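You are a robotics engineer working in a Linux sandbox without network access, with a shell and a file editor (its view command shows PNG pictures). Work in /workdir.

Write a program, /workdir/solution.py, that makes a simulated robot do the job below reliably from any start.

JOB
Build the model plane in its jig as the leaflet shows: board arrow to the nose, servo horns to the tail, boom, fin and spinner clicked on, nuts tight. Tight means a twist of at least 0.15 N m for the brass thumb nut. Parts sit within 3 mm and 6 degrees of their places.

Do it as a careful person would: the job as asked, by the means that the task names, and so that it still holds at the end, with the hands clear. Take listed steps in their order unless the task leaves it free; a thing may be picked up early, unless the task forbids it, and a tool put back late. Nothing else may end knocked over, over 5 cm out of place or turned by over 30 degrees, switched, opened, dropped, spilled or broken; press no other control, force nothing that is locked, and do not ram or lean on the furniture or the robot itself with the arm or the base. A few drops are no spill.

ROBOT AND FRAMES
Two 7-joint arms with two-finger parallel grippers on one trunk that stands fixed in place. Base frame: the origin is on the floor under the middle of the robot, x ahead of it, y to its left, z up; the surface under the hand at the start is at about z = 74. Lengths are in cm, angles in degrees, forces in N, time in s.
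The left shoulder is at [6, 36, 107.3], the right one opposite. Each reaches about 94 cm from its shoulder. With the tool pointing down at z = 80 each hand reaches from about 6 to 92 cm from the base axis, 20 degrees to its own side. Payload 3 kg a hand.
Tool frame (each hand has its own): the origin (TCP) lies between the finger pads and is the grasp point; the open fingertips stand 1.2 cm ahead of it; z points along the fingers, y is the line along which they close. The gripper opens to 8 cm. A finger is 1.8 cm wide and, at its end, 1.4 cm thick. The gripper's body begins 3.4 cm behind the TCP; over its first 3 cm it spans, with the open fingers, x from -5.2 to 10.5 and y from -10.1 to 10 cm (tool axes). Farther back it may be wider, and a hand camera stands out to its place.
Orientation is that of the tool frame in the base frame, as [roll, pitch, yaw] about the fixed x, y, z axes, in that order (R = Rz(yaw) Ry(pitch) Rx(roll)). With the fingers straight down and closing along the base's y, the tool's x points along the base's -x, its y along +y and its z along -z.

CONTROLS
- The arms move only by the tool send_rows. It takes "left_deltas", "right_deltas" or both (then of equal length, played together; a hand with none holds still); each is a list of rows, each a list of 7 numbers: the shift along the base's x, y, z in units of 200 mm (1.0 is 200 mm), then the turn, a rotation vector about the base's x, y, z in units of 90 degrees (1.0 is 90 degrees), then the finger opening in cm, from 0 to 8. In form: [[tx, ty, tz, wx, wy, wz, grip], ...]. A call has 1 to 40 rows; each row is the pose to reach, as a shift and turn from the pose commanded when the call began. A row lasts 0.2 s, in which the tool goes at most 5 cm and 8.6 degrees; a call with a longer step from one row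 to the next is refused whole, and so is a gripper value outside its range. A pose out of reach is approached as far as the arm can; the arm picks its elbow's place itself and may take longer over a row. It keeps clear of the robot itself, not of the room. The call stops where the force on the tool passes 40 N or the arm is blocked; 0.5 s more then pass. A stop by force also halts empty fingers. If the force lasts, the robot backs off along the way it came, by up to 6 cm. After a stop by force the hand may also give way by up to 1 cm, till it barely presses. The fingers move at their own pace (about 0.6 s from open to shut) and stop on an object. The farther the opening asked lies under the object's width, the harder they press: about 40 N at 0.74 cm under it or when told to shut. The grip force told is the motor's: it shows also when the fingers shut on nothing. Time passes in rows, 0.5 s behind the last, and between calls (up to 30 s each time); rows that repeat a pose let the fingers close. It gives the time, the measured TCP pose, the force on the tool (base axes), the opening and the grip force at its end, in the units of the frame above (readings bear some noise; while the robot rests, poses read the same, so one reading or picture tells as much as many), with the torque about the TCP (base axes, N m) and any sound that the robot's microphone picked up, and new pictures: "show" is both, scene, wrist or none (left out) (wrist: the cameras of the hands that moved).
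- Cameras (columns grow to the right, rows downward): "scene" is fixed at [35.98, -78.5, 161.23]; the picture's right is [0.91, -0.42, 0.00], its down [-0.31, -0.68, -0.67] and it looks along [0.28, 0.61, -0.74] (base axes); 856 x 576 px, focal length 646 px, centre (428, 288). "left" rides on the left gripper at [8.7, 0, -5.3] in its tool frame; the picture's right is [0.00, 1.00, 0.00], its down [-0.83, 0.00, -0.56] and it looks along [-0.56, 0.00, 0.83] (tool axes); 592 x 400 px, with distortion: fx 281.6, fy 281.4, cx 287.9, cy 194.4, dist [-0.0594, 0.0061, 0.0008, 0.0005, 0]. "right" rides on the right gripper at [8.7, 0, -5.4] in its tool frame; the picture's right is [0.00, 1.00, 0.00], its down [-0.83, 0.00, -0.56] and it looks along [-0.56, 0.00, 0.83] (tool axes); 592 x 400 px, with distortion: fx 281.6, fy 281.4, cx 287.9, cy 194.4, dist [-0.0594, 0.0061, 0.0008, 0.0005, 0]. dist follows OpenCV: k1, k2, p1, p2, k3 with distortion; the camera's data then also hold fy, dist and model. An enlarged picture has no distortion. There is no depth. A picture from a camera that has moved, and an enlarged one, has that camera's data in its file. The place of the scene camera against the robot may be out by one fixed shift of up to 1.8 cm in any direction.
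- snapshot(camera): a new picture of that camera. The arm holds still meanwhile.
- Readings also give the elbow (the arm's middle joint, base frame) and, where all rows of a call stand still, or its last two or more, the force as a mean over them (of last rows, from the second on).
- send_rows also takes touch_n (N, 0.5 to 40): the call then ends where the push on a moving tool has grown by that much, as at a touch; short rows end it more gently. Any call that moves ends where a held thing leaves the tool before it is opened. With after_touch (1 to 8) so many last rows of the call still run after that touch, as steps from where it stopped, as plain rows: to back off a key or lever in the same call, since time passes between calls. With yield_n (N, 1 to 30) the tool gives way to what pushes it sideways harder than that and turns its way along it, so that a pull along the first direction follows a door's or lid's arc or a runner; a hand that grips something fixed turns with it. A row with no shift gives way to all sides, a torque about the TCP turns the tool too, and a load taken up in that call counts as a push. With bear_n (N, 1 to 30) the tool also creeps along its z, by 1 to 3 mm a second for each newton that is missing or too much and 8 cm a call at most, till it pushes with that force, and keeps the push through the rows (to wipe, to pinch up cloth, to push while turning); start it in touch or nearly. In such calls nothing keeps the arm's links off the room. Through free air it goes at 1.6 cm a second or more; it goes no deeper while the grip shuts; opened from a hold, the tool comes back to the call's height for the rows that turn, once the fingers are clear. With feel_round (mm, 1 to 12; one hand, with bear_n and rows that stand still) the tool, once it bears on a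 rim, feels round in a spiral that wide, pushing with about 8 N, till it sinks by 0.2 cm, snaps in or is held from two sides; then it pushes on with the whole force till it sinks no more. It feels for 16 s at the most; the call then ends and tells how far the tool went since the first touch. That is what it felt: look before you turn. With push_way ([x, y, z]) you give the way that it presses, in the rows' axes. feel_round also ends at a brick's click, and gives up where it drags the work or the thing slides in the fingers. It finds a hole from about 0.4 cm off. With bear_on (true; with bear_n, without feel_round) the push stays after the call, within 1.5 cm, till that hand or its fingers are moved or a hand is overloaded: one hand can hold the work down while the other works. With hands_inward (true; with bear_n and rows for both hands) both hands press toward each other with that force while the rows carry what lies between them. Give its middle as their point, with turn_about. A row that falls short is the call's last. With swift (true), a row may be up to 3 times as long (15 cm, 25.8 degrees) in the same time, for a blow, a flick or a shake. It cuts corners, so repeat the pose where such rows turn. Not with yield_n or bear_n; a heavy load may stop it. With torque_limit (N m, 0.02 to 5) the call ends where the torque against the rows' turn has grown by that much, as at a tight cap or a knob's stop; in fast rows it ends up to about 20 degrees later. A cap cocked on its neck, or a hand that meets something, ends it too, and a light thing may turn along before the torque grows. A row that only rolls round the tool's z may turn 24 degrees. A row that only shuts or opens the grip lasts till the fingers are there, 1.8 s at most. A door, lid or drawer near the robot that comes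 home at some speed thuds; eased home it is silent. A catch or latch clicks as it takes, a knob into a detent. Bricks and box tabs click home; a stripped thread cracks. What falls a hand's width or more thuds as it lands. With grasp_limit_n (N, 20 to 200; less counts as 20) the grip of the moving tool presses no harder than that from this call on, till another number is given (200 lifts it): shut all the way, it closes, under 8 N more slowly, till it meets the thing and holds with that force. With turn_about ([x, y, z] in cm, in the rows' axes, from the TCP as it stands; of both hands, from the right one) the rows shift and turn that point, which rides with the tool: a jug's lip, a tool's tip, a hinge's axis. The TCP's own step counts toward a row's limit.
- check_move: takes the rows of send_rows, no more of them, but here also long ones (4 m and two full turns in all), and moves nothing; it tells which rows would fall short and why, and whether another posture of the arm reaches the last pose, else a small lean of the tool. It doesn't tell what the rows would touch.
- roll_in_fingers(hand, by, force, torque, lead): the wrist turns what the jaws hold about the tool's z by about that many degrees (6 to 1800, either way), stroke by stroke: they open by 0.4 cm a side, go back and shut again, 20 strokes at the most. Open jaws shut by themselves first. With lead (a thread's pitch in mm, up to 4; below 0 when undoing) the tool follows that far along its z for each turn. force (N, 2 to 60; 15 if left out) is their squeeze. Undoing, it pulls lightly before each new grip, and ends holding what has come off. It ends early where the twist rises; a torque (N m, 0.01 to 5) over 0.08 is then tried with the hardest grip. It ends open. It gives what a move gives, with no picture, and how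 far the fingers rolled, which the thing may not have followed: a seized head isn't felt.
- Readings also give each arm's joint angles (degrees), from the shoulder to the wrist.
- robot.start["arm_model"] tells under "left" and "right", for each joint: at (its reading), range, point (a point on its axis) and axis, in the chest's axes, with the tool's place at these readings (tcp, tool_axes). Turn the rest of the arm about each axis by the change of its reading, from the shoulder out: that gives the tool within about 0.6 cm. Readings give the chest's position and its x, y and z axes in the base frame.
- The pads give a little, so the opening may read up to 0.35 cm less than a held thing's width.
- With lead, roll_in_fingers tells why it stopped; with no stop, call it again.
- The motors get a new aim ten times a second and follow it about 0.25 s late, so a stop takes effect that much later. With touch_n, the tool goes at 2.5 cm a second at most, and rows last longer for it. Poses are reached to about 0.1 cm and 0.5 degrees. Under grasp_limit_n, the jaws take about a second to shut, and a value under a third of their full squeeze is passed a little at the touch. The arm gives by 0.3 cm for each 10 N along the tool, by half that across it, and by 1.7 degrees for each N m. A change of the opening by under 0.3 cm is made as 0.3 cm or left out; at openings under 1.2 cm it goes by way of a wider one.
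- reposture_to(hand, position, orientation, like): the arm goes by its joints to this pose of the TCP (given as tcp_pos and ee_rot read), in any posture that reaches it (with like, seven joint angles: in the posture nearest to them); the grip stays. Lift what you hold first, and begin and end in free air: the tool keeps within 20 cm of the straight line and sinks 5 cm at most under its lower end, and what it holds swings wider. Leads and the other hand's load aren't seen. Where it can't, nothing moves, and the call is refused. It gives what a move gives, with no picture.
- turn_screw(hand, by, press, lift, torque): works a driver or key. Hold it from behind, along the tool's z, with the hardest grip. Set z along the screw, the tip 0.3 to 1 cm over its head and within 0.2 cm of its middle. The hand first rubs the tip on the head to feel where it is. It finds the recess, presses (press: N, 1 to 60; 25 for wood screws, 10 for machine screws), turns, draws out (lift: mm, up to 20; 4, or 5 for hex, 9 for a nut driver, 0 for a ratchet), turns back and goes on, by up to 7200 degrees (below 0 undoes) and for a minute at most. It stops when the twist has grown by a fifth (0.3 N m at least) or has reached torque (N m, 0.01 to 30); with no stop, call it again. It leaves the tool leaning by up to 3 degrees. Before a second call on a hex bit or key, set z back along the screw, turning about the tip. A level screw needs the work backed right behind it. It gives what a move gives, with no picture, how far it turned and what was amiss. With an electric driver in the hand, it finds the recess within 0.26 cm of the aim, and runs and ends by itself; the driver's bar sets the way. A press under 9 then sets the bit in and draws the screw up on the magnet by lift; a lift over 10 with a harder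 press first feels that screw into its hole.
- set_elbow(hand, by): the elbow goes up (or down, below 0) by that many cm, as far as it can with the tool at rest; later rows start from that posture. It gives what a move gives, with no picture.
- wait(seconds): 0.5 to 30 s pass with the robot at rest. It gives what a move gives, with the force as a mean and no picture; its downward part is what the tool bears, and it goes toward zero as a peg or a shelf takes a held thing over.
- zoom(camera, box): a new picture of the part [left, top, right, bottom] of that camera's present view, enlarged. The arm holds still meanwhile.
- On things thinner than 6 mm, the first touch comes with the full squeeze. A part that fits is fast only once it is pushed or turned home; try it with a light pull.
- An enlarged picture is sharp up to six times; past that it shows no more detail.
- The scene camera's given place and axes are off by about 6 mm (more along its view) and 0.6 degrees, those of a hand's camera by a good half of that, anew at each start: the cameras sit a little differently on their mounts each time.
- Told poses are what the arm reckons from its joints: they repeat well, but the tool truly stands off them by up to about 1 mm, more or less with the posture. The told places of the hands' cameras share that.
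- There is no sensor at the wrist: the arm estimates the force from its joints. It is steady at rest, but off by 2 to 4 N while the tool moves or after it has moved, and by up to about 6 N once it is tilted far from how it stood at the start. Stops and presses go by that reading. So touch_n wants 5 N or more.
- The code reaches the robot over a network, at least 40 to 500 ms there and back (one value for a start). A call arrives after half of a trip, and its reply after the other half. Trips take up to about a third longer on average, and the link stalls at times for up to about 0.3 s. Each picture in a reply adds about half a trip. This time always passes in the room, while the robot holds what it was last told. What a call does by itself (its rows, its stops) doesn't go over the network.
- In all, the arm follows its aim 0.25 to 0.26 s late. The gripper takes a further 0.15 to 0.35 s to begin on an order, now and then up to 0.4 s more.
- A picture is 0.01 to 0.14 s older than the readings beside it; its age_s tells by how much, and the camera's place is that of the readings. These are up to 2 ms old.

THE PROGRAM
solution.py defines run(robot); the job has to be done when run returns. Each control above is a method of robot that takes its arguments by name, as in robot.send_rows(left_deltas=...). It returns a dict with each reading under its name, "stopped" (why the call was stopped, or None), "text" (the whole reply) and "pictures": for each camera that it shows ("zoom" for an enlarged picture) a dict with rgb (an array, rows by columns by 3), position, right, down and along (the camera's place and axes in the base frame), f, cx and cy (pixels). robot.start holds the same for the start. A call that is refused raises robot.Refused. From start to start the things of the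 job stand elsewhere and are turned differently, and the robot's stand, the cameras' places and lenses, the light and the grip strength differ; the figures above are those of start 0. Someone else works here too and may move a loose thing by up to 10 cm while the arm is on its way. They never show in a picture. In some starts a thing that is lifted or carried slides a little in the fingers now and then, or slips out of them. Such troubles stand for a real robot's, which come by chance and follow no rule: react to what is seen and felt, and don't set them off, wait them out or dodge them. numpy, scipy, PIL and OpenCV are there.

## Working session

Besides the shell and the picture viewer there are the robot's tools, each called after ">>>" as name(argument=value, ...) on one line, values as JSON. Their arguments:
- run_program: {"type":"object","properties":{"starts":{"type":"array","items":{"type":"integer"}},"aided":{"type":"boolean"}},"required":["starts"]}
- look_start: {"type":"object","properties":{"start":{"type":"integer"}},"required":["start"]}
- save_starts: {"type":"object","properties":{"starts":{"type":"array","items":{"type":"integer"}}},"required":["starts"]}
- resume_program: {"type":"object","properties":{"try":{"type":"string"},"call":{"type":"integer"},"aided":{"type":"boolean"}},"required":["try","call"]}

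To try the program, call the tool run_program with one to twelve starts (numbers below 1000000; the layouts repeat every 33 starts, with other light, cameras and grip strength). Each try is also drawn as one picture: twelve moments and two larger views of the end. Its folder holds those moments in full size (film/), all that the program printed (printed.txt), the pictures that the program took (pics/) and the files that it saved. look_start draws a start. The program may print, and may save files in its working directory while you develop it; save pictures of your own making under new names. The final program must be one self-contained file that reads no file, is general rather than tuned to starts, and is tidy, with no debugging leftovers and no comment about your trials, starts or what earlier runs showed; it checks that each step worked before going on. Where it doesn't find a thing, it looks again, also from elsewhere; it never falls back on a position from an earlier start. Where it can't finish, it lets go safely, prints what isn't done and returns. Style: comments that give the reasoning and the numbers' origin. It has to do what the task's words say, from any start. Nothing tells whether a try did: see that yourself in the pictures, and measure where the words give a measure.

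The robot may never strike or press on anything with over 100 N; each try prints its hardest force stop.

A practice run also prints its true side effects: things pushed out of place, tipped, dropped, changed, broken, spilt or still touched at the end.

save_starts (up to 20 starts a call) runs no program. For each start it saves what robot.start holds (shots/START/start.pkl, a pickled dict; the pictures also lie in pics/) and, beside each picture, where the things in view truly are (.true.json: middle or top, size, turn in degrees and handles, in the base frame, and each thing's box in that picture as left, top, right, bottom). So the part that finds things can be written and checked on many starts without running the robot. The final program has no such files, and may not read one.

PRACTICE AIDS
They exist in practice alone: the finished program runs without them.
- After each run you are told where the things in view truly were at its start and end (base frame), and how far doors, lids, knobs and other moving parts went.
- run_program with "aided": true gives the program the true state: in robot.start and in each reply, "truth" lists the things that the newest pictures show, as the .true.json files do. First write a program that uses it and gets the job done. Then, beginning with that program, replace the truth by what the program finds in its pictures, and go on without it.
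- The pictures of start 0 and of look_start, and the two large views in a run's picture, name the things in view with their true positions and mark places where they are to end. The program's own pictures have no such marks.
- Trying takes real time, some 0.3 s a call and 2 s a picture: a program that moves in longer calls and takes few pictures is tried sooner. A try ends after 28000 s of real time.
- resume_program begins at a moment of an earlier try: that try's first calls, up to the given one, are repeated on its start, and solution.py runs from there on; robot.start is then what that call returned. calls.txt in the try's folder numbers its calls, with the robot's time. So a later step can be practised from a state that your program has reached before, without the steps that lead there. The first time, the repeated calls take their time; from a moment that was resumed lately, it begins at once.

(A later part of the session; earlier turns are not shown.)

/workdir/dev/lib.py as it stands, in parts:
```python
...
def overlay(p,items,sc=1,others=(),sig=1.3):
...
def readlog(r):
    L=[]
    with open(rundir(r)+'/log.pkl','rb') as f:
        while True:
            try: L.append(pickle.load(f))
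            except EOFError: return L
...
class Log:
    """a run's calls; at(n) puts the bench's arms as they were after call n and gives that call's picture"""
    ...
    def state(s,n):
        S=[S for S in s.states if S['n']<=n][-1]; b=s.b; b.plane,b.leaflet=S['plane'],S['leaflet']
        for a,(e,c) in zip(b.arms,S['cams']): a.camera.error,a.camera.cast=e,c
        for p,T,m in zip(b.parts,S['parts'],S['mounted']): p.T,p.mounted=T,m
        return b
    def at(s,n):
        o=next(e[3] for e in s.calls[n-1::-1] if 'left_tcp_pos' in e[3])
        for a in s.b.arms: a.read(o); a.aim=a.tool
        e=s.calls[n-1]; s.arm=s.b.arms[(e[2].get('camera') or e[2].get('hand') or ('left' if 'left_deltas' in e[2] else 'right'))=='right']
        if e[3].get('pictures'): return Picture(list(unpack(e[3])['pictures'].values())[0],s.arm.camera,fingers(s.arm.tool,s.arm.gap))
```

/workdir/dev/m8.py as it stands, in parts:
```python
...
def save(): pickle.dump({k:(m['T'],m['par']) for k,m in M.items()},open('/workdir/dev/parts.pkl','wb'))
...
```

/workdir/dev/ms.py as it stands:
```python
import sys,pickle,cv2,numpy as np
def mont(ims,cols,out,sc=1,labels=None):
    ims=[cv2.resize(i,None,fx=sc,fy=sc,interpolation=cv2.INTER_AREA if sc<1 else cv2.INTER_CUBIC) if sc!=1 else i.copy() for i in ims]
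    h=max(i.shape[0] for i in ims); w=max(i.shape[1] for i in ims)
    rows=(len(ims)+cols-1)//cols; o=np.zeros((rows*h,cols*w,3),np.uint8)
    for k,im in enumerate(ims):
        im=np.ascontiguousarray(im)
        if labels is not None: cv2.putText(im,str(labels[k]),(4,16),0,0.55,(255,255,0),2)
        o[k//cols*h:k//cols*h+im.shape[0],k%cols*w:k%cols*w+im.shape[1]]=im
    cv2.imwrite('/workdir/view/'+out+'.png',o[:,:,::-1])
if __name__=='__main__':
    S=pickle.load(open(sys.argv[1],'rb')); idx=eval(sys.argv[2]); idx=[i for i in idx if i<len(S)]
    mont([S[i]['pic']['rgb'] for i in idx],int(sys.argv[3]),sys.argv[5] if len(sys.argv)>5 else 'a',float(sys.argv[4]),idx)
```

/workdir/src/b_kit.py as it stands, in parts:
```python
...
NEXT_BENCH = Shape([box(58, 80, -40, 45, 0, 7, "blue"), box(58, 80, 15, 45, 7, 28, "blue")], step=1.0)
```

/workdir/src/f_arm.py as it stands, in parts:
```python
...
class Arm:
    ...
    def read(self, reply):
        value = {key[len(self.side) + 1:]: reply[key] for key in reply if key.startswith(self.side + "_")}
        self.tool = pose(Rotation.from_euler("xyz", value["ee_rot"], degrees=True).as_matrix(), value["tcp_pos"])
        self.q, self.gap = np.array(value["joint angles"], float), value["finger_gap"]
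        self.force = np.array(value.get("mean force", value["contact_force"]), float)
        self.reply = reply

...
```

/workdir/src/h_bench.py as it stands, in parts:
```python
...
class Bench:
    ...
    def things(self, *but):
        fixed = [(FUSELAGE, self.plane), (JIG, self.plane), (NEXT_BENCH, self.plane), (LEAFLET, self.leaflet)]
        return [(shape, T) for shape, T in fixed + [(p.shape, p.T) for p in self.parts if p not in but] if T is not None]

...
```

```bash
cd /workdir && cat src/f_arm.py; cat dev/lib.py
```

```text
# ----------------------------------------------------------------------------------------------
# Keeping clear of things, and moving an arm.
# ----------------------------------------------------------------------------------------------

class Trouble(Exception):
    """A step went wrong and may be tried again; the message says what was seen or felt."""


class Failure(Exception):
    """The job can't go on."""


class Obstacles:
    """Things to keep clear of, as (shape, pose) pairs, in a room whose table and walls go with the plane's frame."""

    # The wall behind the tail stands 65 cm or more from the tray's middle, the one behind the leaflet 45 cm.
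    WALLS = np.array([(1, 0, 0, 64.5), (0, -1, 0, 44)], float)

    def __init__(self, plane, things, far=2.5):
        self.plane, self.things, self.far = plane, things, far
        self.points = np.vstack([apply(T, shape.cloud) for shape, T in things]).astype(np.float32)
        self.walls = self.WALLS @ inv(plane)

    def beside(self, shape, T):
        """These obstacles and one more."""
        return Obstacles(self.plane, [*self.things, (shape, T)], self.far)

    def around(self, point, radius):
        """Leaves out, for speed, what lies farther from that point."""
        self.points = self.points[np.linalg.norm(self.points - point, axis=1) < radius]
        return self

    @cached_property
    def tree(self):
        return cKDTree(self.points)

    def _room(self, points, radii=0):
        walls = (points @ self.walls[:, :3].T + self.walls[:, 3]).min(1)
        return (np.minimum(walls, points[:, 2] - self.plane[2, 3]) - radii).min()

    def _local(self, T, low, high):
        local = (self.points - T[:3, 3].astype(np.float32)) @ T[:3, :3].astype(np.float32)
        for k in range(3):
            local = local[(local[:, k] > low[k] - self.far) & (local[:, k] < high[k] + self.far)]
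        return local

    def gap(self, shape, T):
        """The gap between a shape and the things, up to `far`."""
        local = self._local(T, shape.middle - shape.size / 2, shape.middle + shape.size / 2)
        return -shape.depth(local).max(initial=-self.far)

    def hand_gaps(self, T, opening):
        """The gaps of the fingers to things, and of the gripper's body to things, table and walls."""
        local = self._local(T, (-5.2, -10.3, -17), (10.75, 10.3, 1.2))
        near = local[(np.abs(local[:, 0]) < 1 + self.far) & (local[:, 2] > -3.4 - self.far)]
        near[:, 1] = np.abs(near[:, 1]) - opening / 2
        tips = -FINGER.depth(near[near[:, 1] < 2.6 + self.far]).max(initial=-self.far)
        body = -PALM.depth(local[local[:, 2] < -3.4 + self.far]).max(initial=-self.far)
        return tips, min(body, self._room(apply(T, PALM.points)))

    def arm_gap(self, balls, other):
        """The gap of an arm's balls to the room and the things; to the other arm's balls 4 cm more are kept."""
        centres, radii = balls
        apart = np.linalg.norm(centres[:, None] - other[0], axis=2) - radii[:, None] - other[1] - 4
        things = self.tree.query(centres[2:], distance_upper_bound=12)[0] - radii[2:]
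        return min(apart.min(), things.min(), self._room(centres, radii + 1))


class Arm:
    """One arm with its gripper and camera.  `aim` is the pose last commanded, `tool` the one last read."""

    def __init__(self, robot, side):
        self.robot, self.side = robot, side
        self.chain, self.camera = Chain(robot.start, side), Camera()
        self.read(robot.start)
        self.aim, self.opening, self.clicked = self.tool, 8.0, False
        lens = robot.start["pictures"][side]
        self.lens = Picture(lens, self.camera)
        self.mount = inv(self.tool) @ self.lens.told
        # It waits high up by its own shoulder, where the other arm never needs to go.
        self.parking = (shift(33, 35, 112) if side == "left" else shift(30, -50, 112)) @ DOWN
        self.parked = self.chain.posture(self.parking)[0]

    def balls(self, q):
        """Balls round the arm and its gripper, for the other arm to avoid."""
        centres, radii = self.chain.balls(q)
        return np.vstack([centres, apply(self.chain.forward(q), [(2, 0, -6)])]), np.r_[radii, 11]

    def read(self, reply):
        value = {key[len(self.side) + 1:]: reply[key] for key in reply if key.startswith(self.side + "_")}
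        self.tool = pose(Rotation.from_euler("xyz", value["ee_rot"], degrees=True).as_matrix(), value["tcp_pos"])
        self.q, self.gap = np.array(value["joint angles"], float), value["finger_gap"]
        self.force = np.array(value.get("mean force", value["contact_force"]), float)
        self.reply = reply

    def call(self, control, **arguments):
        reply = getattr(self.robot, control)(**arguments)
        if self.side + "_tcp_pos" in reply:
            self.read(reply)
        self.clicked |= any(sound in str(reply.get("heard")) for sound in ("snap", "click"))
        return reply

    def rows(self, poses, opening=None, **options):
        """Goes through the poses; returns why it was stopped, if it was."""
        self.opening = self.opening if opening is None else float(np.clip(opening, 0, 8))
        deltas = [[*((T - self.aim)[:3, 3] / 20), *(rotvec(T @ inv(self.aim)) / (np.pi / 2)), self.opening] for T in poses]
        reply = self.call("send_rows", **{self.side + "_deltas": np.array(deltas).tolist()}, **options)
        self.aim = self.tool if reply["stopped"] or "bear_n" in options else poses[-1]
        if "left the tool" in (reply["stopped"] or ""):
            raise Trouble(reply["stopped"])
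        return reply["stopped"]

    def line(self, T, step=3.0, start=None):
        """Poses from the aim to T, at most `step` cm and twice as many degrees apart."""
        start = self.aim if start is None else start
        count = int(np.clip(np.ceil(max(np.linalg.norm((T - start)[:3, 3]), angle_between(T, start) / 2) / step), 1, 30))
        return [blend(start, T, (k + 1) / count) for k in range(count)]

    def go(self, T, step=1.5, **options):
        """Goes straight to T, where nothing should be in the way."""
        if np.abs(T - self.aim).max() > 1e-4 and self.rows(self.line(T, step), **options):
            raise Trouble(self.reply["stopped"])

    def feel(self, T, newtons=6.0, step=0.2):
        """Goes slowly toward T till it touches something; returns how far it still is from there."""
        start, way = self.aim, (T - self.aim)[:3, 3]
        if self.rows(self.line(T, step), touch_n=newtons):
            self.aim = blend(start, T, (self.tool - start)[:3, 3] @ way / (way @ way + 1e-9))
        return (T - self.tool)[:3, 3]

    def bear(self, way, newtons, **options):
        """Pushes that way with this force, going along as far as things give."""
        self.rows([self.aim] * 3, bear_n=newtons, push_way=way.tolist(), **options)

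    def jaws(self, opening):
        if abs(opening - self.opening) > 0.01:
            self.rows([self.aim], opening)

    def shut(self, newtons):
        self.rows([self.aim] * 2, 0, grasp_limit_n=newtons)

    def swing_to(self, q, T, depth=0):
        """Goes by its joints to the posture q of the pose T, in two halves where the robot refuses the whole."""
        try:
            reply = self.call("reposture_to", hand=self.side, position=T[:3, 3].tolist(), like=q.tolist(),
                              orientation=Rotation.from_matrix(T[:3, :3]).as_euler("xyz", degrees=True).tolist())
        except self.robot.Refused as refusal:
            if depth > 1:
                raise Trouble(f"the {self.side} arm can't go there: {refusal}")
            half = (self.q + q) / 2
            self.swing_to(half, self.chain.forward(half), depth + 1)
            return self.swing_to(q, T, depth + 1)
        self.aim = self.tool if reply["stopped"] else T
        if reply["stopped"]:
            raise Trouble(reply["stopped"])

    def camera_pose(self, T):
        return T @ self.mount @ self.camera.error

    def picture(self, middle=None, radius=0.0):
        """A picture: the whole view, or enlarged round a ball.  Past six times, it would show no more detail."""
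        if middle is None:
            data = self.call("snapshot", camera=self.side)["pictures"][self.side]
        else:
            size, local = np.array([self.lens.width, self.lens.height]), apply(inv(self.camera_pose(self.tool)), middle)
            span = size * np.clip(2 * radius * self.lens.f / max(local[2], 3) / size[1], 1 / 6, 1)
            corner = np.clip(self.lens.pixels(local) - span / 2, 0, size - span)
            box = np.r_[np.floor(corner), np.minimum(np.ceil(corner + span), size)].astype(int).tolist()
            data = self.call("zoom", camera=self.side, box=box)["pictures"]["zoom"]
        return Picture(data, self.camera, fingers(self.tool, self.gap))
import os; os.environ["OPENBLAS_NUM_THREADS"]="1"
import warnings; warnings.filterwarnings('ignore',message='Gimbal')
import sys,pickle,json,glob,time
sys.path.insert(0,'/workdir/dev')
for _f in sorted(glob.glob('/workdir/src/*.py')): exec(compile(open(_f).read(),_f,'exec'))
from ms import mont
np.set_printoptions(precision=2,suppress=True,linewidth=190)
def show(T): return np.r_[T[:3,3],Rotation.from_matrix(T[:3,:3]).as_euler('xyz',degrees=True)]
def tp(o,s): return pose(Rotation.from_euler('xyz',o[s+'_ee_rot'],degrees=True).as_matrix(),o[s+'_tcp_pos'])
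def overlay(p,items,sc=1,others=(),sig=1.3):
    im=cv2.resize(p.rgb,None,fx=sc,fy=sc,interpolation=cv2.INTER_CUBIC)
    for sh,T in items:
        t=Trace(p,sh,T,3*sig,[(a,b) for a,b in list(items)+list(others) if a is not sh or b is not T],most=1500)
        if not len(t.at): continue
        su=t.support(inv(p.T)@T,sig)
        for uv,s in zip(t.uv,su):
            u,v=((uv+.5)*sc-.5).round().astype(int); im[v,u]=(0,255,0) if s>.4 else (255,0,0); im[v,min(u+1,im.shape[1]-1)]=im[v,u]
    return im
def unpack(o):
    o=dict(o)
    if o.get('pictures'): o['pictures']={k:{**v,'rgb':cv2.imdecode(np.frombuffer(v['rgb'],np.uint8),1)} for k,v in o['pictures'].items()}
    return o
def rundir(r):
    return r if os.path.isdir(r) else sorted(glob.glob(f'/workdir/runs/{r}'))[-1]
def readlog(r):
    L=[]
    with open(rundir(r)+'/log.pkl','rb') as f:
        while True:
            try: L.append(pickle.load(f))
            except EOFError: return L
class Fake:
    class Refused(Exception): pass
    def __init__(s,st): s.start=st
def survey_of(r,count=14):
    L=readlog(r); st=unpack(L[0][1]); b=Bench(Fake(st)); first=[Picture(st['pictures'][a.side],a.camera,fingers(a.tool,8)) for a in b.arms]; P=[]
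    for e in L[1:]:
        if e[0]!='call': continue
        o=unpack(e[3])
        if 'left_tcp_pos' in o:
            for a in b.arms: a.read(o); a.aim=a.tool
        elif e[1]=='snapshot':
            a=b.arms[e[2]['camera']=='right']; P.append(Picture(o['pictures'][a.side],a.camera,fingers(a.tool,a.gap)))
            if len(P)==2 and P[0].camera is not P[1].camera: first,P=P,[]
            if len(P)==count: break
    return b,first,P
def bench_of(r):
    d=rundir(r)
    with open(d+'/log.pkl','rb') as f: st=unpack(pickle.load(f)[1])
    S=pickle.load(open(d+'/state.pkl','rb')); b=(Job if 'Job' in globals() else Planner)(Fake(st))
    b.plane,b.leaflet=S['plane'],S['leaflet']
    for a,(e,c) in zip(b.arms,S['cams']):
        a.camera.error,a.camera.cast=e,c; a.aim=a.tool=a.parking; a.q=a.chain.posture(a.parking)[0]
    for p,T in zip(b.parts,S['parts']): p.T=None if T is None else p.kind.grounded(T,b.plane[2,3])
    return b
class Log:
    """a run's calls; at(n) puts the bench's arms as they were after call n and gives that call's picture"""
    def __init__(s,r):
        s.d=rundir(r); L=readlog(r); s.calls=[e for e in L if e[0]=='call']; s.states=pickle.load(open(s.d+'/states.pkl','rb'))
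        s.b=Job(Fake(unpack(L[0][1]))); s.b.log=lambda *a:None
    def state(s,n):
        S=[S for S in s.states if S['n']<=n][-1]; b=s.b; b.plane,b.leaflet=S['plane'],S['leaflet']
        for a,(e,c) in zip(b.arms,S['cams']): a.camera.error,a.camera.cast=e,c
        for p,T,m in zip(b.parts,S['parts'],S['mounted']): p.T,p.mounted=T,m
        return b
    def at(s,n):
        o=next(e[3] for e in s.calls[n-1::-1] if 'left_tcp_pos' in e[3])
        for a in s.b.arms: a.read(o); a.aim=a.tool
        e=s.calls[n-1]; s.arm=s.b.arms[(e[2].get('camera') or e[2].get('hand') or ('left' if 'left_deltas' in e[2] else 'right'))=='right']
        if e[3].get('pictures'): return Picture(list(unpack(e[3])['pictures'].values())[0],s.arm.camera,fingers(s.arm.tool,s.arm.gap))
```

```bash
cd /workdir && cat > dev/v1.py <<'E'
"pictures of a run at given call numbers"
exec(open('/workdir/dev/lib.py').read())
L=Log(sys.argv[1]); ims=[]
for n in map(int,sys.argv[2:]):
    b=L.state(n); p=L.at(n)
    if p is None: print(n,L.calls[n-1][1]); continue
    ims.append(overlay(p,[t for t in b.things() if t[0] not in (NEXT_BENCH,)]))
mont(ims,3,'a',1)
E
python dev/v1.py 033_start73 660 661 662 667
```

```text
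660 send_rows
```

View /workdir/view/a.png

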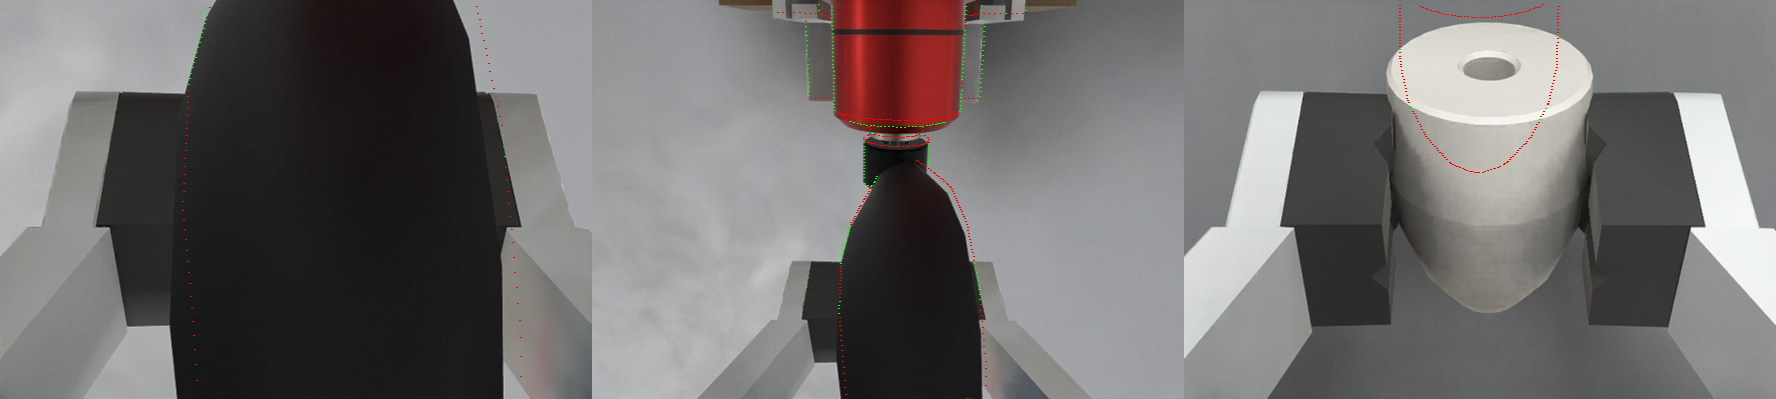

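```bash
cd /workdir && grep -n "boom" -A3 runs/033_start36/log.txt | sed -n '4,60p' | cut -c1-200; echo ======; sed -n '/board mount/,$p' runs/033_start71/log.txt | cut -c1-200 | grep -v "hold\|base\|down\|shut"
```

```text
10-30 bridge             merit 2.08 0.91/0.69 0.83/0.57 [ 79.19  19.87  73.9    0.13  -0.01 179.32]
11-30 battery            merit 0.51 0.90/0.77 [ 59.03  50.72  73.95   0.01  -0.01 -63.31]
12-30 battery            merit -0.03 0.46/0.30 [59.19 52.69 74.04  0.01  0.01 33.15]
--
152:322 boom move l c5.0 w2.9+1.2/0.7 +50>-40 h[-13.6    1.04   3.3 ]
153-328   sight 0.85/558 [-0.01  0.04 -0.08] [ 0.03 -0.03 -0.08]
154-332   sight 0.91/432 [-0.03 -0.03 -0.07] [-0.01 -0.01 -0.06]
155-333   shut gap 2.77 of 2.90 26.2
--
158:343 boom mount r c0.1 w2.0+1.2/0.7 +0>-0 h[0.   0.   1.45]
159-348   sight 0.84/343 [ 0.08 -0.13 -0.06] [-0.    0.01  0.3 ]
160-352   sight 0.00/0 [0. 0. 0.] [0. 0. 0.]
161-352   TROUBLE it isn't where it was
162:359 boom               merit 0.45 0.92/0.61 0.91/0.49 0.85/0.48 0.87/0.40 0.85/0.41 0.81/0.36 [  42.96    7.74   73.93    0.      0.01 -100.07]
163:359 boom mount r c0.1 w2.0+1.2/0.7 -0>-0 h[0.   0.   1.45]
164-363   sight 0.85/337 [ 0.07  0.01 -0.07] [-0.   -0.    0.12]
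165-367   sight 0.00/0 [0. 0. 0.] [0. 0. 0.]
166-367   TROUBLE it isn't where it was
167:373 boom               merit 0.44 0.91/0.62 0.91/0.49 0.85/0.48 0.86/0.40 0.85/0.40 0.81/0.36 [  42.95    7.75   73.95    0.      0.   -100.12]
168:373 boom mount r c0.1 w2.0+1.2/0.7 -0>-0 h[0.   0.   1.45]
169-377   sight 0.85/338 [ 0.06  0.03 -0.05] [0.02 0.   0.15]
170-381   sight 0.00/0 [0. 0. 0.] [0. 0. 0.]
171-381   TROUBLE it isn't where it was
172:387 boom               merit 0.44 0.91/0.61 0.91/0.48 0.85/0.47 0.87/0.40 0.85/0.38 0.85/0.40 [  42.97    7.75   73.96    0.01   -0.01 -100.06]
173:387 boom mount r c0.1 w2.0+1.2/0.7 +0>-0 h[0.   0.   1.45]
174-391   sight 0.85/339 [ 0.08  0.02 -0.05] [ 0.01 -0.    0.11]
175-395   sight 0.00/0 [0. 0. 0.] [0. 0. 0.]
176-395   TROUBLE it isn't where it was
177:401 boom               merit 0.45 0.92/0.61 0.90/0.48 0.86/0.39 0.85/0.48 0.86/0.41 0.86/0.39 [  42.94    7.73   73.96   -0.     -0.01 -100.09]
178:401 boom mount r c0.1 w2.0+1.2/0.7 +0>-0 h[0.   0.   1.45]
179-405   sight 0.85/338 [ 0.07  0.04 -0.06] [ 0.01 -0.    0.15]
180-409   sight 0.00/0 [0. 0. 0.] [0. 0. 0.]
181-409   TROUBLE it isn't where it was
182:415 boom               merit 0.45 0.92/0.61 0.91/0.48 0.85/0.47 0.87/0.40 0.86/0.41 0.81/0.36 [  42.94    7.73   73.95    0.01   -0.   -100.1 ]
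183:415 boom mount r c0.1 w2.0+1.2/0.7 +0>-0 h[0.   0.   1.45]
184-419   sight 0.85/337 [ 0.08  0.02 -0.06] [ 0.01 -0.    0.17]
185-423   sight 0.85/230 [ 0.03  0.09 -0.07] [ 0.13 -0.02 -0.06]
186-424   shut gap 1.98 of 2.00 25.9
======
206 board mount r c1.5 w5.0+1.2/0.2 +0>+0 h[0.  0.  1.4]
211   sight 0.82/662 [ 0.03  0.09 -0.02] [-0.03 -0.    0.11]
214   sight 0.76/629 [-0.03 -0.03 -0.01] [-0.05  0.05 -0.03]
224   in left 0.03 of 1.10 [-0.9  0.5 -0.2]  False
228   seat 0.80/1190 [-0.01  0.05 -0.01] [ 0.07  0.3  -0.22]
228 bridge drag l c4.2 w3.5+1.2/1.2 -20>-20 h[-0.18  5.38  1.61] by [-12.56   3.36]
234   sight 0.86/591 [-0.02 -0.08 -0.08] [-0.05 -0.09 -0.1 ]
238   sight 0.82/594 [ 0.09 -0.06 -0.05] [ 0.06 -0.02 -0.08]
241   drawn [-0.02 -0.04  0.01]
250 bridge             merit 0.73 0.97/0.66 [  80.73   38.72   74.05    0.01    0.06 -128.57]
250 thumb nut move l c2.3 w2.4+0.6/0.7 +20>+20 h[0.34 0.   1.76]
255   sight 0.64/339 [ 0.08 -0.03  0.02] [-0.01 -0.01 -3.45]
258   sight 0.00/0 [0. 0. 0.] [0. 0. 0.]
258   TROUBLE it isn't where it was
267 thumb nut          merit 0.53 0.94/0.76 0.94/0.63 0.95/0.40 0.94/0.41 0.93/0.45 [ 59.81 -10.2   74.03   0.02  -0.   -17.7 ]
267 thumb nut move l c2.7 w2.4+0.6/0.7 +20>+20 h[0.67 0.   1.75]
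272   sight 0.63/430 [ 0.08 -0.04  0.01] [-0.01 -0.01 -2.06]
275   sight 0.00/0 [0. 0. 0.] [0. 0. 0.]
275   TROUBLE it isn't where it was
283 thumb nut          merit 0.54 0.95/0.77 0.94/0.64 0.94/0.38 0.94/0.38 0.94/0.40 [ 59.83 -10.18  74.02   0.02  -0.   -31.15]
283 thumb nut move l c2.4 w2.4+0.6/0.7 +20>+20 h[0.54 0.   1.75]
288   sight 0.64/415 [ 0.04 -0.07  0.02] [-0.01  0.   -3.36]
291   sight 0.00/0 [0. 0. 0.] [0. 0. 0.]
291   TROUBLE it isn't where it was
299 thumb nut          merit 0.54 0.94/0.78 0.94/0.64 0.94/0.38 0.94/0.40 [  59.82  -10.21   74.02   -0.01    0.02 -153.99]
299   pushes [(np.float64(9.8), np.float64(0.54)), (np.float64(9.8), np.float64(0.55)), (np.float64(9.8), np.float64(0.55)), (np.float64(9.6), np.float64(0.55)), (np.float64(9.6), np.float64(0.53))]
299 thumb nut push l c1.6 [0 1 0] [179.5  25.    2.4  -3.7   0.4  -0.   10.1]
305   sight 0.65/419 [ 0.06 -0.04 -0.  ] [-0.01 -0.01 -4.21]
308   pushed [ 0.07 -0.02  0.04]
316 thumb nut          merit 0.52 0.93/0.76 0.94/0.62 0.94/0.37 0.91/0.49 0.92/0.45 [ 59.86 -19.86  74.03  -0.01  -0.01 104.92]
316 motor drag r c2.6 w3.1+1.2/1.2 -10>-10 h[-0.05  0.18  2.69] by [-1.5 -2.6]
319   sight 0.73/624 [0.03 0.1  0.05] [0.05 0.09 0.89]
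322   sight 0.73/521 [ 0.03 -0.03  0.08] [-0.03  0.11 -0.46]
325   drawn [ 0.    0.04 -0.05]
335 motor              merit 0.25 0.73/0.69 0.72/0.69 [ 82.86 -13.71  74.13   0.04  -0.   119.26]
335 motor move r c1.8 w2.8+0.6/0.7 -10>-10 h[0.24 0.   2.52]
340   sight 0.78/586 [ 0.04  0.06 -0.  ] [-0.07  0.02 -0.03]
343   sight 0.72/414 [0.02 0.02 0.06] [-0.06  0.04 -0.11]
353   pushes [(np.float64(8.5), np.float64(0.59)), (np.float64(8.5), np.float64(0.6)), (np.float64(8.4), np.float64(0.56)), (np.float64(7.7), np.float64(0.54)), (np.float64(7.7), np.float64(0.59))]
353 propeller push l c1.0 [ 0 -1  0] [159.3   2.2  -5.3   3.7   0.2  -0.1   7.6]
360   sight 0.78/800 [ 0.06 -0.01 -0.06] [-0.01  0.02 -0.32]
363   pushed [-0.02  0.03  0.03]
371 propeller          merit 0.61 0.89/0.67 [81.49 10.45 73.98 -0.   -0.01  1.77]
371 propeller move l c0.7 w1.5+1.2/0.7 +10>+10 h[-0.18  0.    1.53]
375   sight 0.82/531 [0.1  0.05 0.03] [ 0.01  0.01 -0.07]
379   sight 0.82/660 [-0.01  0.01 -0.02] [ 0.01 -0.02 -0.05]
390   pushes [(np.float64(-4.0), np.float64(-0.36)), (np.float64(-4.8), np.float64(-0.45)), (np.float64(-7.3), np.float64(-0.56)), (np.float64(-8.7), np.float64(-0.74)), (np.float64(-8.7), np.float64(
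390   pushes [(np.float64(5.8), np.float64(0.28)), (np.float64(3.8), np.float64(0.27)), (np.float64(2.8), np.float64(0.01)), (np.float64(2.0), np.float64(-0.05)), (np.float64(1.6), np.float64(-0.02))]
390 boom move l c5.6 w2.9+0.6/0.7 -10>+66 h[-13.6    0.97   3.31]
396   sight 0.87/424 [ 0.04 -0.03 -0.11] [ 0.03 -0.   -0.21]
400   sight 0.86/225 [ 0.13  0.09 -0.12] [-0.07 -0.07 -0.75]
411 boom stick r c0.7 w2.0+1.2/0.7 -30>-30 h[0.38 0.   1.66]
416   sight 0.86/556 [ 0.13  0.51 -0.14] [-0.01  0.03 -3.02]
416   TROUBLE it has moved a little
416 boom stick r c0.7 w2.0+1.2/0.7 -30>-30 h[0.38 0.   1.66]
419   sight 0.88/570 [ 0.09 -0.09 -0.09] [ 0.   -0.04  0.04]
423   sight 0.92/235 [-0.05  0.03 -0.07] [-0.15 -0.05 -0.04]
428   pushes [(np.float64(-4.2), np.float64(-0.62)), (np.float64(-4.2), np.float64(-0.67)), (np.float64(-4.4), np.float64(-0.68)), (np.float64(-4.4), np.float64(-0.67)), (np.float64(-4.5), np.float64(
435 boom stick l c3.4 w2.0+1.2/0.7 +30>+30 h[-13.74   0.     1.67]
439   TROUBLE the left arm can't go there: it found no way there; nothing moved
440 boom stick l c3.4 w2.0+1.2/0.7 +30>+30 h[-13.74   0.     1.67]
442   TROUBLE the left arm can't go there: it found no way there; nothing moved
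442 boom stick l c3.4 w2.0+1.2/0.7 +30>+30 h[-13.74   0.     1.67]
442   TROUBLE the left arm can't go there: it found no way there; nothing moved
442 boom stick l c3.4 w2.0+1.2/0.7 +30>+30 h[-13.74   0.     1.67]
442   TROUBLE the left arm can't go there: it found no way there; nothing moved
442   pushes [(np.float64(-4.5), np.float64(-0.41)), (np.float64(-7.1), np.float64(-0.54)), (np.float64(-7.4), np.float64(-0.7)), (np.float64(-7.8), np.float64(-0.59)), (np.float64(-8.0), np.float64(-
```

```bash
cd /workdir && python dev/v1.py 033_start36 351 352 422 && cp view/a.png view/b.png && python dev/v1.py 033_start71 255 258 416 && cat > dev/st.py <<'E'
from PIL import Image
a=Image.open('/workdir/view/b.png');b=Image.open('/workdir/view/a.png')
c=Image.new('RGB',(max(a.width,b.width),a.height+b.height));c.paste(a,(0,0));c.paste(b,(0,a.height));c.save('/workdir/view/a.png')
E
python dev/st.py
```

```text
(no output)
```

View /workdir/view/a.png

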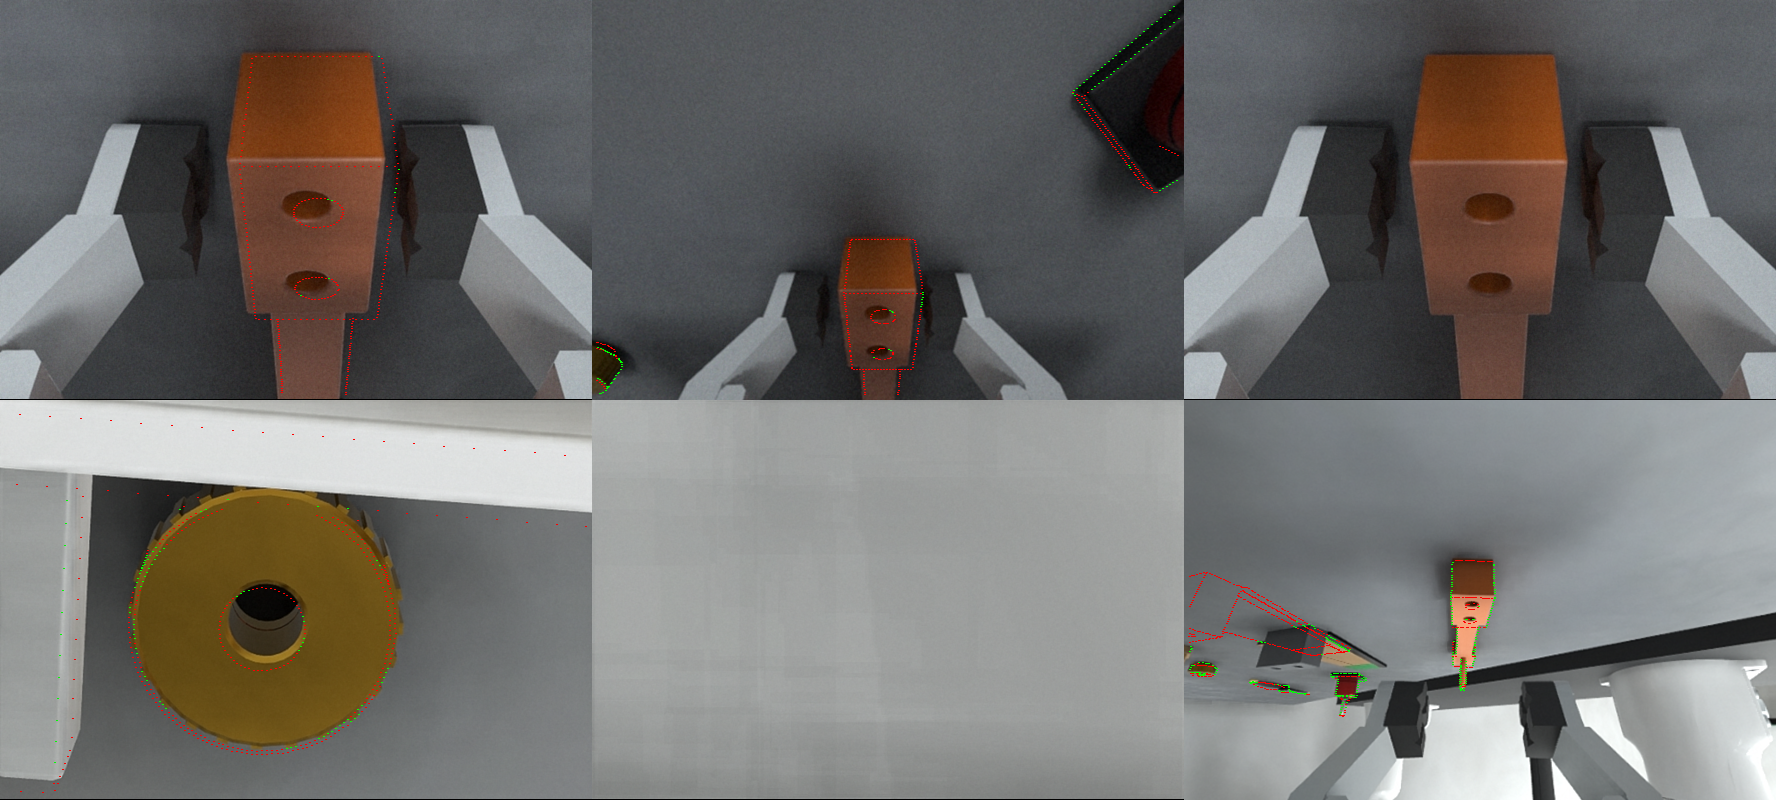

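```bash
cd /workdir && cat src/e_chain.py && cat > dev/v2.py <<'E'
"refused repostures"
exec(open('/workdir/dev/lib.py').read())
for r in sys.argv[1:]:
    L=readlog(r); n=0; last=None; seen=set()
    for e in L[1:]:
        if e[0]=='call':
            n+=1
            if 'left_tcp_pos' in e[3]: last=e[3]
        elif e[0]=='refused':
            k=e[2]; s=k['hand']; o='left' if s=='right' else 'right'; key=tuple(np.round(k['position'],0))
            if key in seen: continue
            seen.add(key)
            print(r,n,s,'from',np.array(last[s+'_tcp_pos']),np.array(last[s+'_ee_rot']),np.array(last[s+'_joint angles']).round(),'\n     to',np.array(k['position']),np.array(k['orientation']),np.array(k['like']).round(),'other',last[o+'_tcp_pos'])
E
python dev/v2.py 033_start71 033_start36 033_start73
```

```text
# ----------------------------------------------------------------------------------------------
# The arm's joints and the gripper's shape.
# ----------------------------------------------------------------------------------------------

DOWN = turn(Y, 180)

# The gripper in its tool frame, from the given figures and from pictures of it.  A finger is drawn from its pad outward.
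FINGER = Shape([box(-0.9, 0.9, 0, 1.47, -0.6, 1.2, "black"),
                slab([(0.85, -0.5), (1.55, -0.5), (2.6, -2.1), (1.75, -2.1)], -1.0, 1.0, "white", SIDEWAYS),
                box(-1.05, 1.05, 1.2, 2.6, -3.4, -2.1, "white")], step=0.3, slack=0.08)
PALM = Shape([slab([(s * x, z) for s in SIDES for x, z in ((1.8, -3.4), (2.1, -4.2), (2.7, -9))], -10.3, 10.3, "white", turn(X, 90)),
              box(-5.2, -2, -1.7, 1.7, -8, -4.6, "black"),
              slab([(7.2, -6.3), (9.5, -5), (10.75, -6.85), (8.55, -8.25)], -1.4, 1.4, "black", turn(X, 90)),
              slab([(2.5, -8.9), (8.3, -6.7), (8.5, -7.7), (2.5, -10)], -1.4, 1.4, "black", turn(X, 90)),
              lathe(0, 0, [(-11, 3.4), (-9, 3.4)], "white", 10), lathe(0, 0, [(-17, 4.6), (-11, 4.6)], "white", 10),
              box(-3.2, 3.2, 0, 9.3, -14.7, -11.3, "white")], step=1.0, slack=0.08)


def fingers(T, opening):
    """The two fingers as (shape, pose) pairs; nothing else of the gripper shows in its camera."""
    return [(FINGER, T @ turn(Z, angle) @ shift(0, opening / 2, 0)) for angle in (0, 180)]


def swing(axis, p, q):
    """The angle about the axis that takes p to q."""
    return np.arctan2(np.cross(p, q) @ axis, np.sum(p * q, -1) - (p @ axis) * (q @ axis))


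def two_swings(outer, inner, p, q):
    """Angles about two square axes that take p to q, inner one first: both answers, on a new first axis."""
    with np.errstate(invalid="ignore"):
        rest = np.sqrt(np.sum(p * p, -1) - (p @ inner) ** 2 - (q @ outer) ** 2)
    between = (p @ inner)[..., None] * inner + (q @ outer)[..., None] * outer \
        + np.stack([rest, -rest])[..., None] * np.cross(outer, inner)
    return swing(outer, between, q), swing(inner, p, between)


class Chain:
    """The seven joints of one arm.  The first three meet in the shoulder, the fifth and sixth in the wrist."""

    def __init__(self, start, side):
        model = start["arm_model"][side]
        chest = pose(np.array(start["chest axes"], float).T, start["chest position"])
        self.at, self.range = np.array(model["at"], float), np.array(model["range"], float)
        self.points, self.axes = apply(chest, model["point"]), unit(np.array(model["axis"]) @ chest[:3, :3].T)
        self.tool = chest @ pose(Rotation.from_matrix(np.array(model["tool_axes"]).T).as_matrix(), model["tcp"])
        self.shoulder = self.points[0]

    def links(self, q):
        """How each link has moved from where the model shows it."""
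        T, out = np.eye(4), []
        for point, axis, angle in zip(self.points, self.axes, np.radians(q - self.at)):
            R = rotation(axis * angle)
            T = T @ pose(R, point - R @ point)
            out.append(T)
        return out

    def forward(self, q):
        return self.links(q)[-1] @ self.tool

    def balls(self, q):
        """Centres and radii of balls that enclose elbow, forearm and wrist.  The wrist bulges along joint 6, and
        the housing of joint 7 ends 29 cm behind the TCP."""
        links = self.links(q)
        elbow, wrist = (apply(links[k], self.points[k]) for k in (3, 4))
        across = 6.5 * links[4][:3, :3] @ self.axes[5]
        fore = wrist + 0.3 * (elbow - wrist)
        housing = apply(links[6] @ self.tool, [(0, 0, -11), (0, 0, -19), (0, 0, -26)])
        return (np.array([elbow, (elbow + wrist) / 2, fore + across, fore - across, wrist + across, wrist - across,
                          wrist, *housing]), np.array([11, 9, 6, 6, 6, 6, 6.5, 6, 6.5, 6.5]))

    def slack(self, T):
        """How much farther from the shoulder the wrist could be, with the tool at T."""
        shoulder, elbow, wrist = self.points[[0, 3, 4]]
        (x, y, z), (u, v, w) = apply(inv(T), shoulder), apply(inv(self.tool), wrist)
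        return np.linalg.norm(elbow - shoulder) + np.linalg.norm(wrist - elbow) - np.hypot(np.hypot(x, y) - np.hypot(u, v), z - w)

    def solutions(self, T, last):
        """The postures that reach T with these angles of joint 7, in closed form (Paden and Kahan)."""
        a, S, P4, W, P7 = self.axes, *self.points[[0, 3, 4, 6]]
        moved = T @ inv(self.tool)
        R = moved[:3, :3] @ spin(a[6], -np.radians(last - self.at[6]))
        to_shoulder = S - apply(moved, P7) - R @ (W - P7)
        u, v = W - P4, S - P4
        bend = swing(a[3], u, v)
        with np.errstate(invalid="ignore"):
            d4 = bend - np.sign(bend) * np.arccos((u @ u + v @ v - np.sum(to_shoulder ** 2, 1))
                                                  / (2 * np.linalg.norm(u) * np.linalg.norm(v)))
        d5, d6 = two_swings(a[4], a[5], np.einsum("nij,ni->nj", R, to_shoulder), spin(a[3], -d4) @ v - u)
        upper = R @ np.swapaxes(spin(a[3], d4) @ spin(a[4], d5) @ spin(a[5], d6), -1, -2)
        d1, d2 = two_swings(a[0], a[1], a[2], upper @ a[2])
        d3 = swing(a[2], a[1], np.swapaxes(spin(a[0], d1) @ spin(a[1], d2), -1, -2) @ upper @ a[1])
        q = np.stack(np.broadcast_arrays(*np.degrees(np.broadcast_arrays(d1, d2, d3, d4, d5, d6)),
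                                         last - self.at[6]), -1).reshape(-1, 7) + self.at
        middle = self.range.mean(1)
        q = (q - middle + 180) % 360 - 180 + middle
        return q[np.isfinite(q).all(1)]

    def strain(self, q, reserve):
        """How awkward postures are: elbow swung aside, joints near their ends, arm stretched (straight at 27).
        Those with less than `reserve` degrees left in a joint are ruled out."""
        # The elbow's bend follows from the distance alone, so it may come closer to its end than the others.
        margin = np.minimum(q - self.range[:, 0], self.range[:, 1] - q + (0, 0, 0, 4, 0, 0, 0))
        aside = np.sin(np.radians(q[:, 1])) * np.sin(np.radians(q[:, 2]))
        cost = (aside / 0.45) ** 2 + (q[:, 2] / 90) ** 2 + (q[:, 4] / 110) ** 4 \
            + np.sum((np.maximum(28 - margin, 0) / 16) ** 2, 1) + (np.maximum(70 - q[:, 3], 0) / 22) ** 2
        return np.where((margin.min(1) > reserve) & (q[:, 3] > 26 + 2 * reserve), cost, np.inf)

    def posture(self, T, near=None, reserve=7):
        """The least awkward posture for T (of those like `near`) and its strain, or (None, inf)."""
        # Where the arm lies in one plane, its elbow swings far for a tiny turn of joint 7: look closely there.
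        flat = -np.degrees(swing(self.axes[6], self.points[4] - self.points[6],
                                 apply(self.tool @ inv(T), self.shoulder) - self.points[6])) + self.at[6]
        close = np.r_[0, np.outer(SIDES, 0.02 * 1.35 ** np.arange(19)).ravel()]
        best, last = (None, np.inf), np.r_[np.arange(*self.range[6], 4.0), flat + close, flat + 180 + close]
        for _ in range(3):
            q = self.solutions(T, last)
            cost = self.strain(q, reserve)
            rank = cost if near is None else cost + np.sum(((q - near) / 25) ** 2, 1)
            if not np.isfinite(cost).any():
                break
            best = q[rank.argmin()], cost[rank.argmin()]
            if abs(best[0][2]) < 5 and near is None:
                break
            last = best[0][6] + close
        return best
033_start71 437 left from [ 33.01  35.03 111.96] [ 180.    -0.2 -179.8] [  3. -55.  -0. 156.  -0.  79.   3.] 
     to [ 27.88 -29.63  81.41] [180.  -30.   -0.4] [ 76.  43.  -0.  96. -46.  42. -69.] other [30.01, -49.99, 112.01]
033_start71 442 left from [ 33.   -26.5   85.44] [176.7 -28.8  13.1] [ 69.  38.   3.  99. -44.  46. -64.] 
     to [ 30.52 -28.15  83.4 ] [178.32 -29.39   6.39] [ 73.  41.   1.  97. -45.  44. -67.] other [29.98, -50.04, 112.03]
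033_start71 442 left from [ 33.   -26.5   85.44] [176.7 -28.8  13.1] [ 69.  38.   3.  99. -44.  46. -64.] 
     to [ 31.78 -27.34  84.39] [177.53 -29.08   9.73] [ 71.  39.   2.  98. -44.  45. -66.] other [29.98, -50.04, 112.03]
033_start36 73 right from [ 30.01 -50.01 112.  ] [-179.9    0.1 -179.8] [-31. -53.   0. 156.   0.  77. -31.] 
     to [45.26 21.22 82.52] [-179.99    0.03 -130.76] [56. 43. -0. 92. -0. 45.  6.] other [33.04, 35.01, 111.97]
033_start36 788 right from [ 49.04 -15.78  94.04] [179.7 -27.1  14.4] [  18.   -4.    1.  154.  -45.    3. -131.] 
     to [ 49.04 -15.81  79.97] [180.   -27.    14.31] [  38.   25.   -8.  153.   11.  -24. -173.] other [33.02, 35.01, 112.01]
033_start73 573 right from [47.11 -9.32 94.01] [-179.9  -30.2   68.4] [ 38.  -2.  -3. 148.  63.  18.  88.] 
     to [ 61.91 -14.01  94.05] [180.    60.   -89.96] [   8.   21.    1.  119.   75.   62. -134.] other [32.99, 34.99, 112.03]
033_start73 617 right from [ 41.83 -18.55  77.83] [-180.   -40.1  119.5] [ 11.  22.   4. 143.  58.  45.  22.] 
     to [ 61.9  -19.72  93.54] [179.96  49.7  -90.16] [   3.   18.    2.  121.   63.   57. -129.] other [32.99, 35.03, 112.05]
```

```bash
cd /workdir && cat dev/k2.py; python dev/k2.py 2>&1 | tail -20 | cut -c1-250; grep -n "left the tool" -B5 -A4 runs/033_start36/log.txt | cut -c1-200
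```

```text
exec(open('/workdir/dev/lib.py').read())
for d in sorted(glob.glob('/workdir/runs/*')):
    if not os.path.exists(d+'/log.pkl'): continue
    try: L=[e for e in readlog(d) if e[0]=='call']
    except Exception as x: print(d,x); continue
    for i,e in enumerate(L):
        s=(e[3].get('stopped') or '') if isinstance(e[3],dict) else ''
        if 'left the tool' in s or 'thud' in str(e[3].get('heard')):
            print(os.path.basename(d),i+1,e[1],s[:90],e[3].get('heard'))
            for f in L[max(i-4,0):i+1]:
                o=f[3]
                if 'left_tcp_pos' in o: print('    ',f[1],o.get('t'),o['left_tcp_pos'],o['left_finger_gap'],o['right_tcp_pos'],o['right_finger_gap'])
     send_rows 737.8 [63.83, -6.53, 84.91] 1.04 [35.98, -40.01, 111.99] 8.0
     send_rows 739.4 [63.76, -6.58, 86.13] 1.04 [35.98, -40.01, 111.98] 8.0
     send_rows 740.6 [63.74, -6.55, 87.43] 1.04 [35.98, -40.01, 111.99] 8.0
     reposture_to 744.4 [75.98, 2.72, 86.02] 0.0 [36.0, -39.97, 111.99] 8.0
021_start0 501 reposture_to stopped (left hand): the held thing left the tool; the commanded pose is now the measured  thud
     send_rows 806.4 [59.88, -10.31, 84.67] 1.1 [35.98, -40.01, 111.99] 8.0
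     send_rows 807.9 [59.84, -10.16, 85.71] 1.1 [35.98, -40.01, 111.99] 8.0
     send_rows 809.2 [59.87, -10.15, 87.11] 1.1 [35.98, -40.01, 111.99] 8.0
     reposture_to 810.6 [59.89, -10.26, 89.97] 1.1 [35.97, -40.0, 111.99] 8.0
     reposture_to 815.0 [63.26, 24.27, 90.12] 0.0 [35.96, -39.92, 112.02] 8.0
033_start36 208 reposture_to stopped (left hand): the held thing left the tool; the commanded pose is now the measured  thud
     send_rows 337.6 [79.17, 35.68, 75.45] 1.12 [29.99, -49.99, 111.97] 1.88
     send_rows 338.8 [79.21, 35.69, 77.57] 1.12 [30.0, -49.99, 111.96] 1.88
     reposture_to 339.9 [79.21, 35.72, 86.05] 1.12 [29.99, -49.99, 111.96] 1.88
     reposture_to 341.3 [78.85, 24.41, 86.39] 0.0 [29.91, -50.3, 111.77] 1.88
033_start36 265 reposture_to stopped (left hand): the held thing left the tool; the commanded pose is now the measured  None
     send_rows 446.4 [49.5, 3.55, 76.68] 3.96 [30.0, -49.94, 112.0] 5.28
     send_rows 448.1 [49.49, 3.56, 76.68] 2.71 [30.0, -49.94, 112.0] 5.28
     send_rows 449.3 [49.44, 3.59, 78.75] 2.71 [30.0, -49.94, 112.0] 5.28
     reposture_to 451.2 [46.78, 2.95, 79.02] 0.43 [29.96, -49.94, 112.01] 5.28
101-196   seat 0.79/410 [0.01 0.03 0.01] [0.2  0.01 1.06]
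102-196 spacer mount l c0.2 w1.2+1.2/0.7 +0>-0 h[-0.   0.   1.4]
103-201   sight 0.87/350 [ 0.02 -0.02  0.04] [0.03 0.02 1.89]
104-204   sight 0.91/332 [0.03 0.01 0.02] [0.01 0.02 0.12]
105-205   shut gap 1.12 of 1.20 26.0
106:208   TROUBLE stopped (left hand): the held thing left the tool; the commanded pose is now the measured one
107-213 spacer             merit 0.39 0.90/0.53 0.89/0.56 0.87/0.51 0.95/0.73 [  67.21   32.06   73.99   -0.01    0.02 -136.44]
108-213 spacer mount l c0.2 w1.2+1.2/0.7 +0>-0 h[-0.09  0.    1.4 ]
109-216   sight 0.86/352 [0.03 0.01 0.03] [ 0.01 -0.01  0.14]
110-219   sight 0.90/335 [0.   0.   0.04] [0.   0.01 1.25]
--
127-254 thumb nut blocked by motor
128-254 motor move l c0.2 w2.8+1.2/0.7 -0>-0 h[0.   0.   2.62]
129-259   sight 0.77/600 [ 0.01 -0.05  0.01] [ 0.03  0.07 -0.12]
130-262   sight 0.72/498 [-0.02 -0.03  0.05] [ 0.03  0.06 -0.02]
131-263   shut gap 2.71 of 2.80 26.0
132:265   TROUBLE stopped (left hand): the held thing left the tool; the commanded pose is now the measured one
133-270 motor              merit 0.26 0.74/0.69 0.65/0.49 [46.91  3.02 74.07  0.05  0.01 87.61]
134-270 motor move l c0.2 w2.8+1.2/0.7 +0>-0 h[0.   0.   2.62]
135-273   sight 0.76/601 [ 0.08 -0.03 -0.02] [-0.08  0.04  0.21]
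136-276   sight 0.75/509 [0.03 0.   0.01] [-0.03  0.06  0.01]
```

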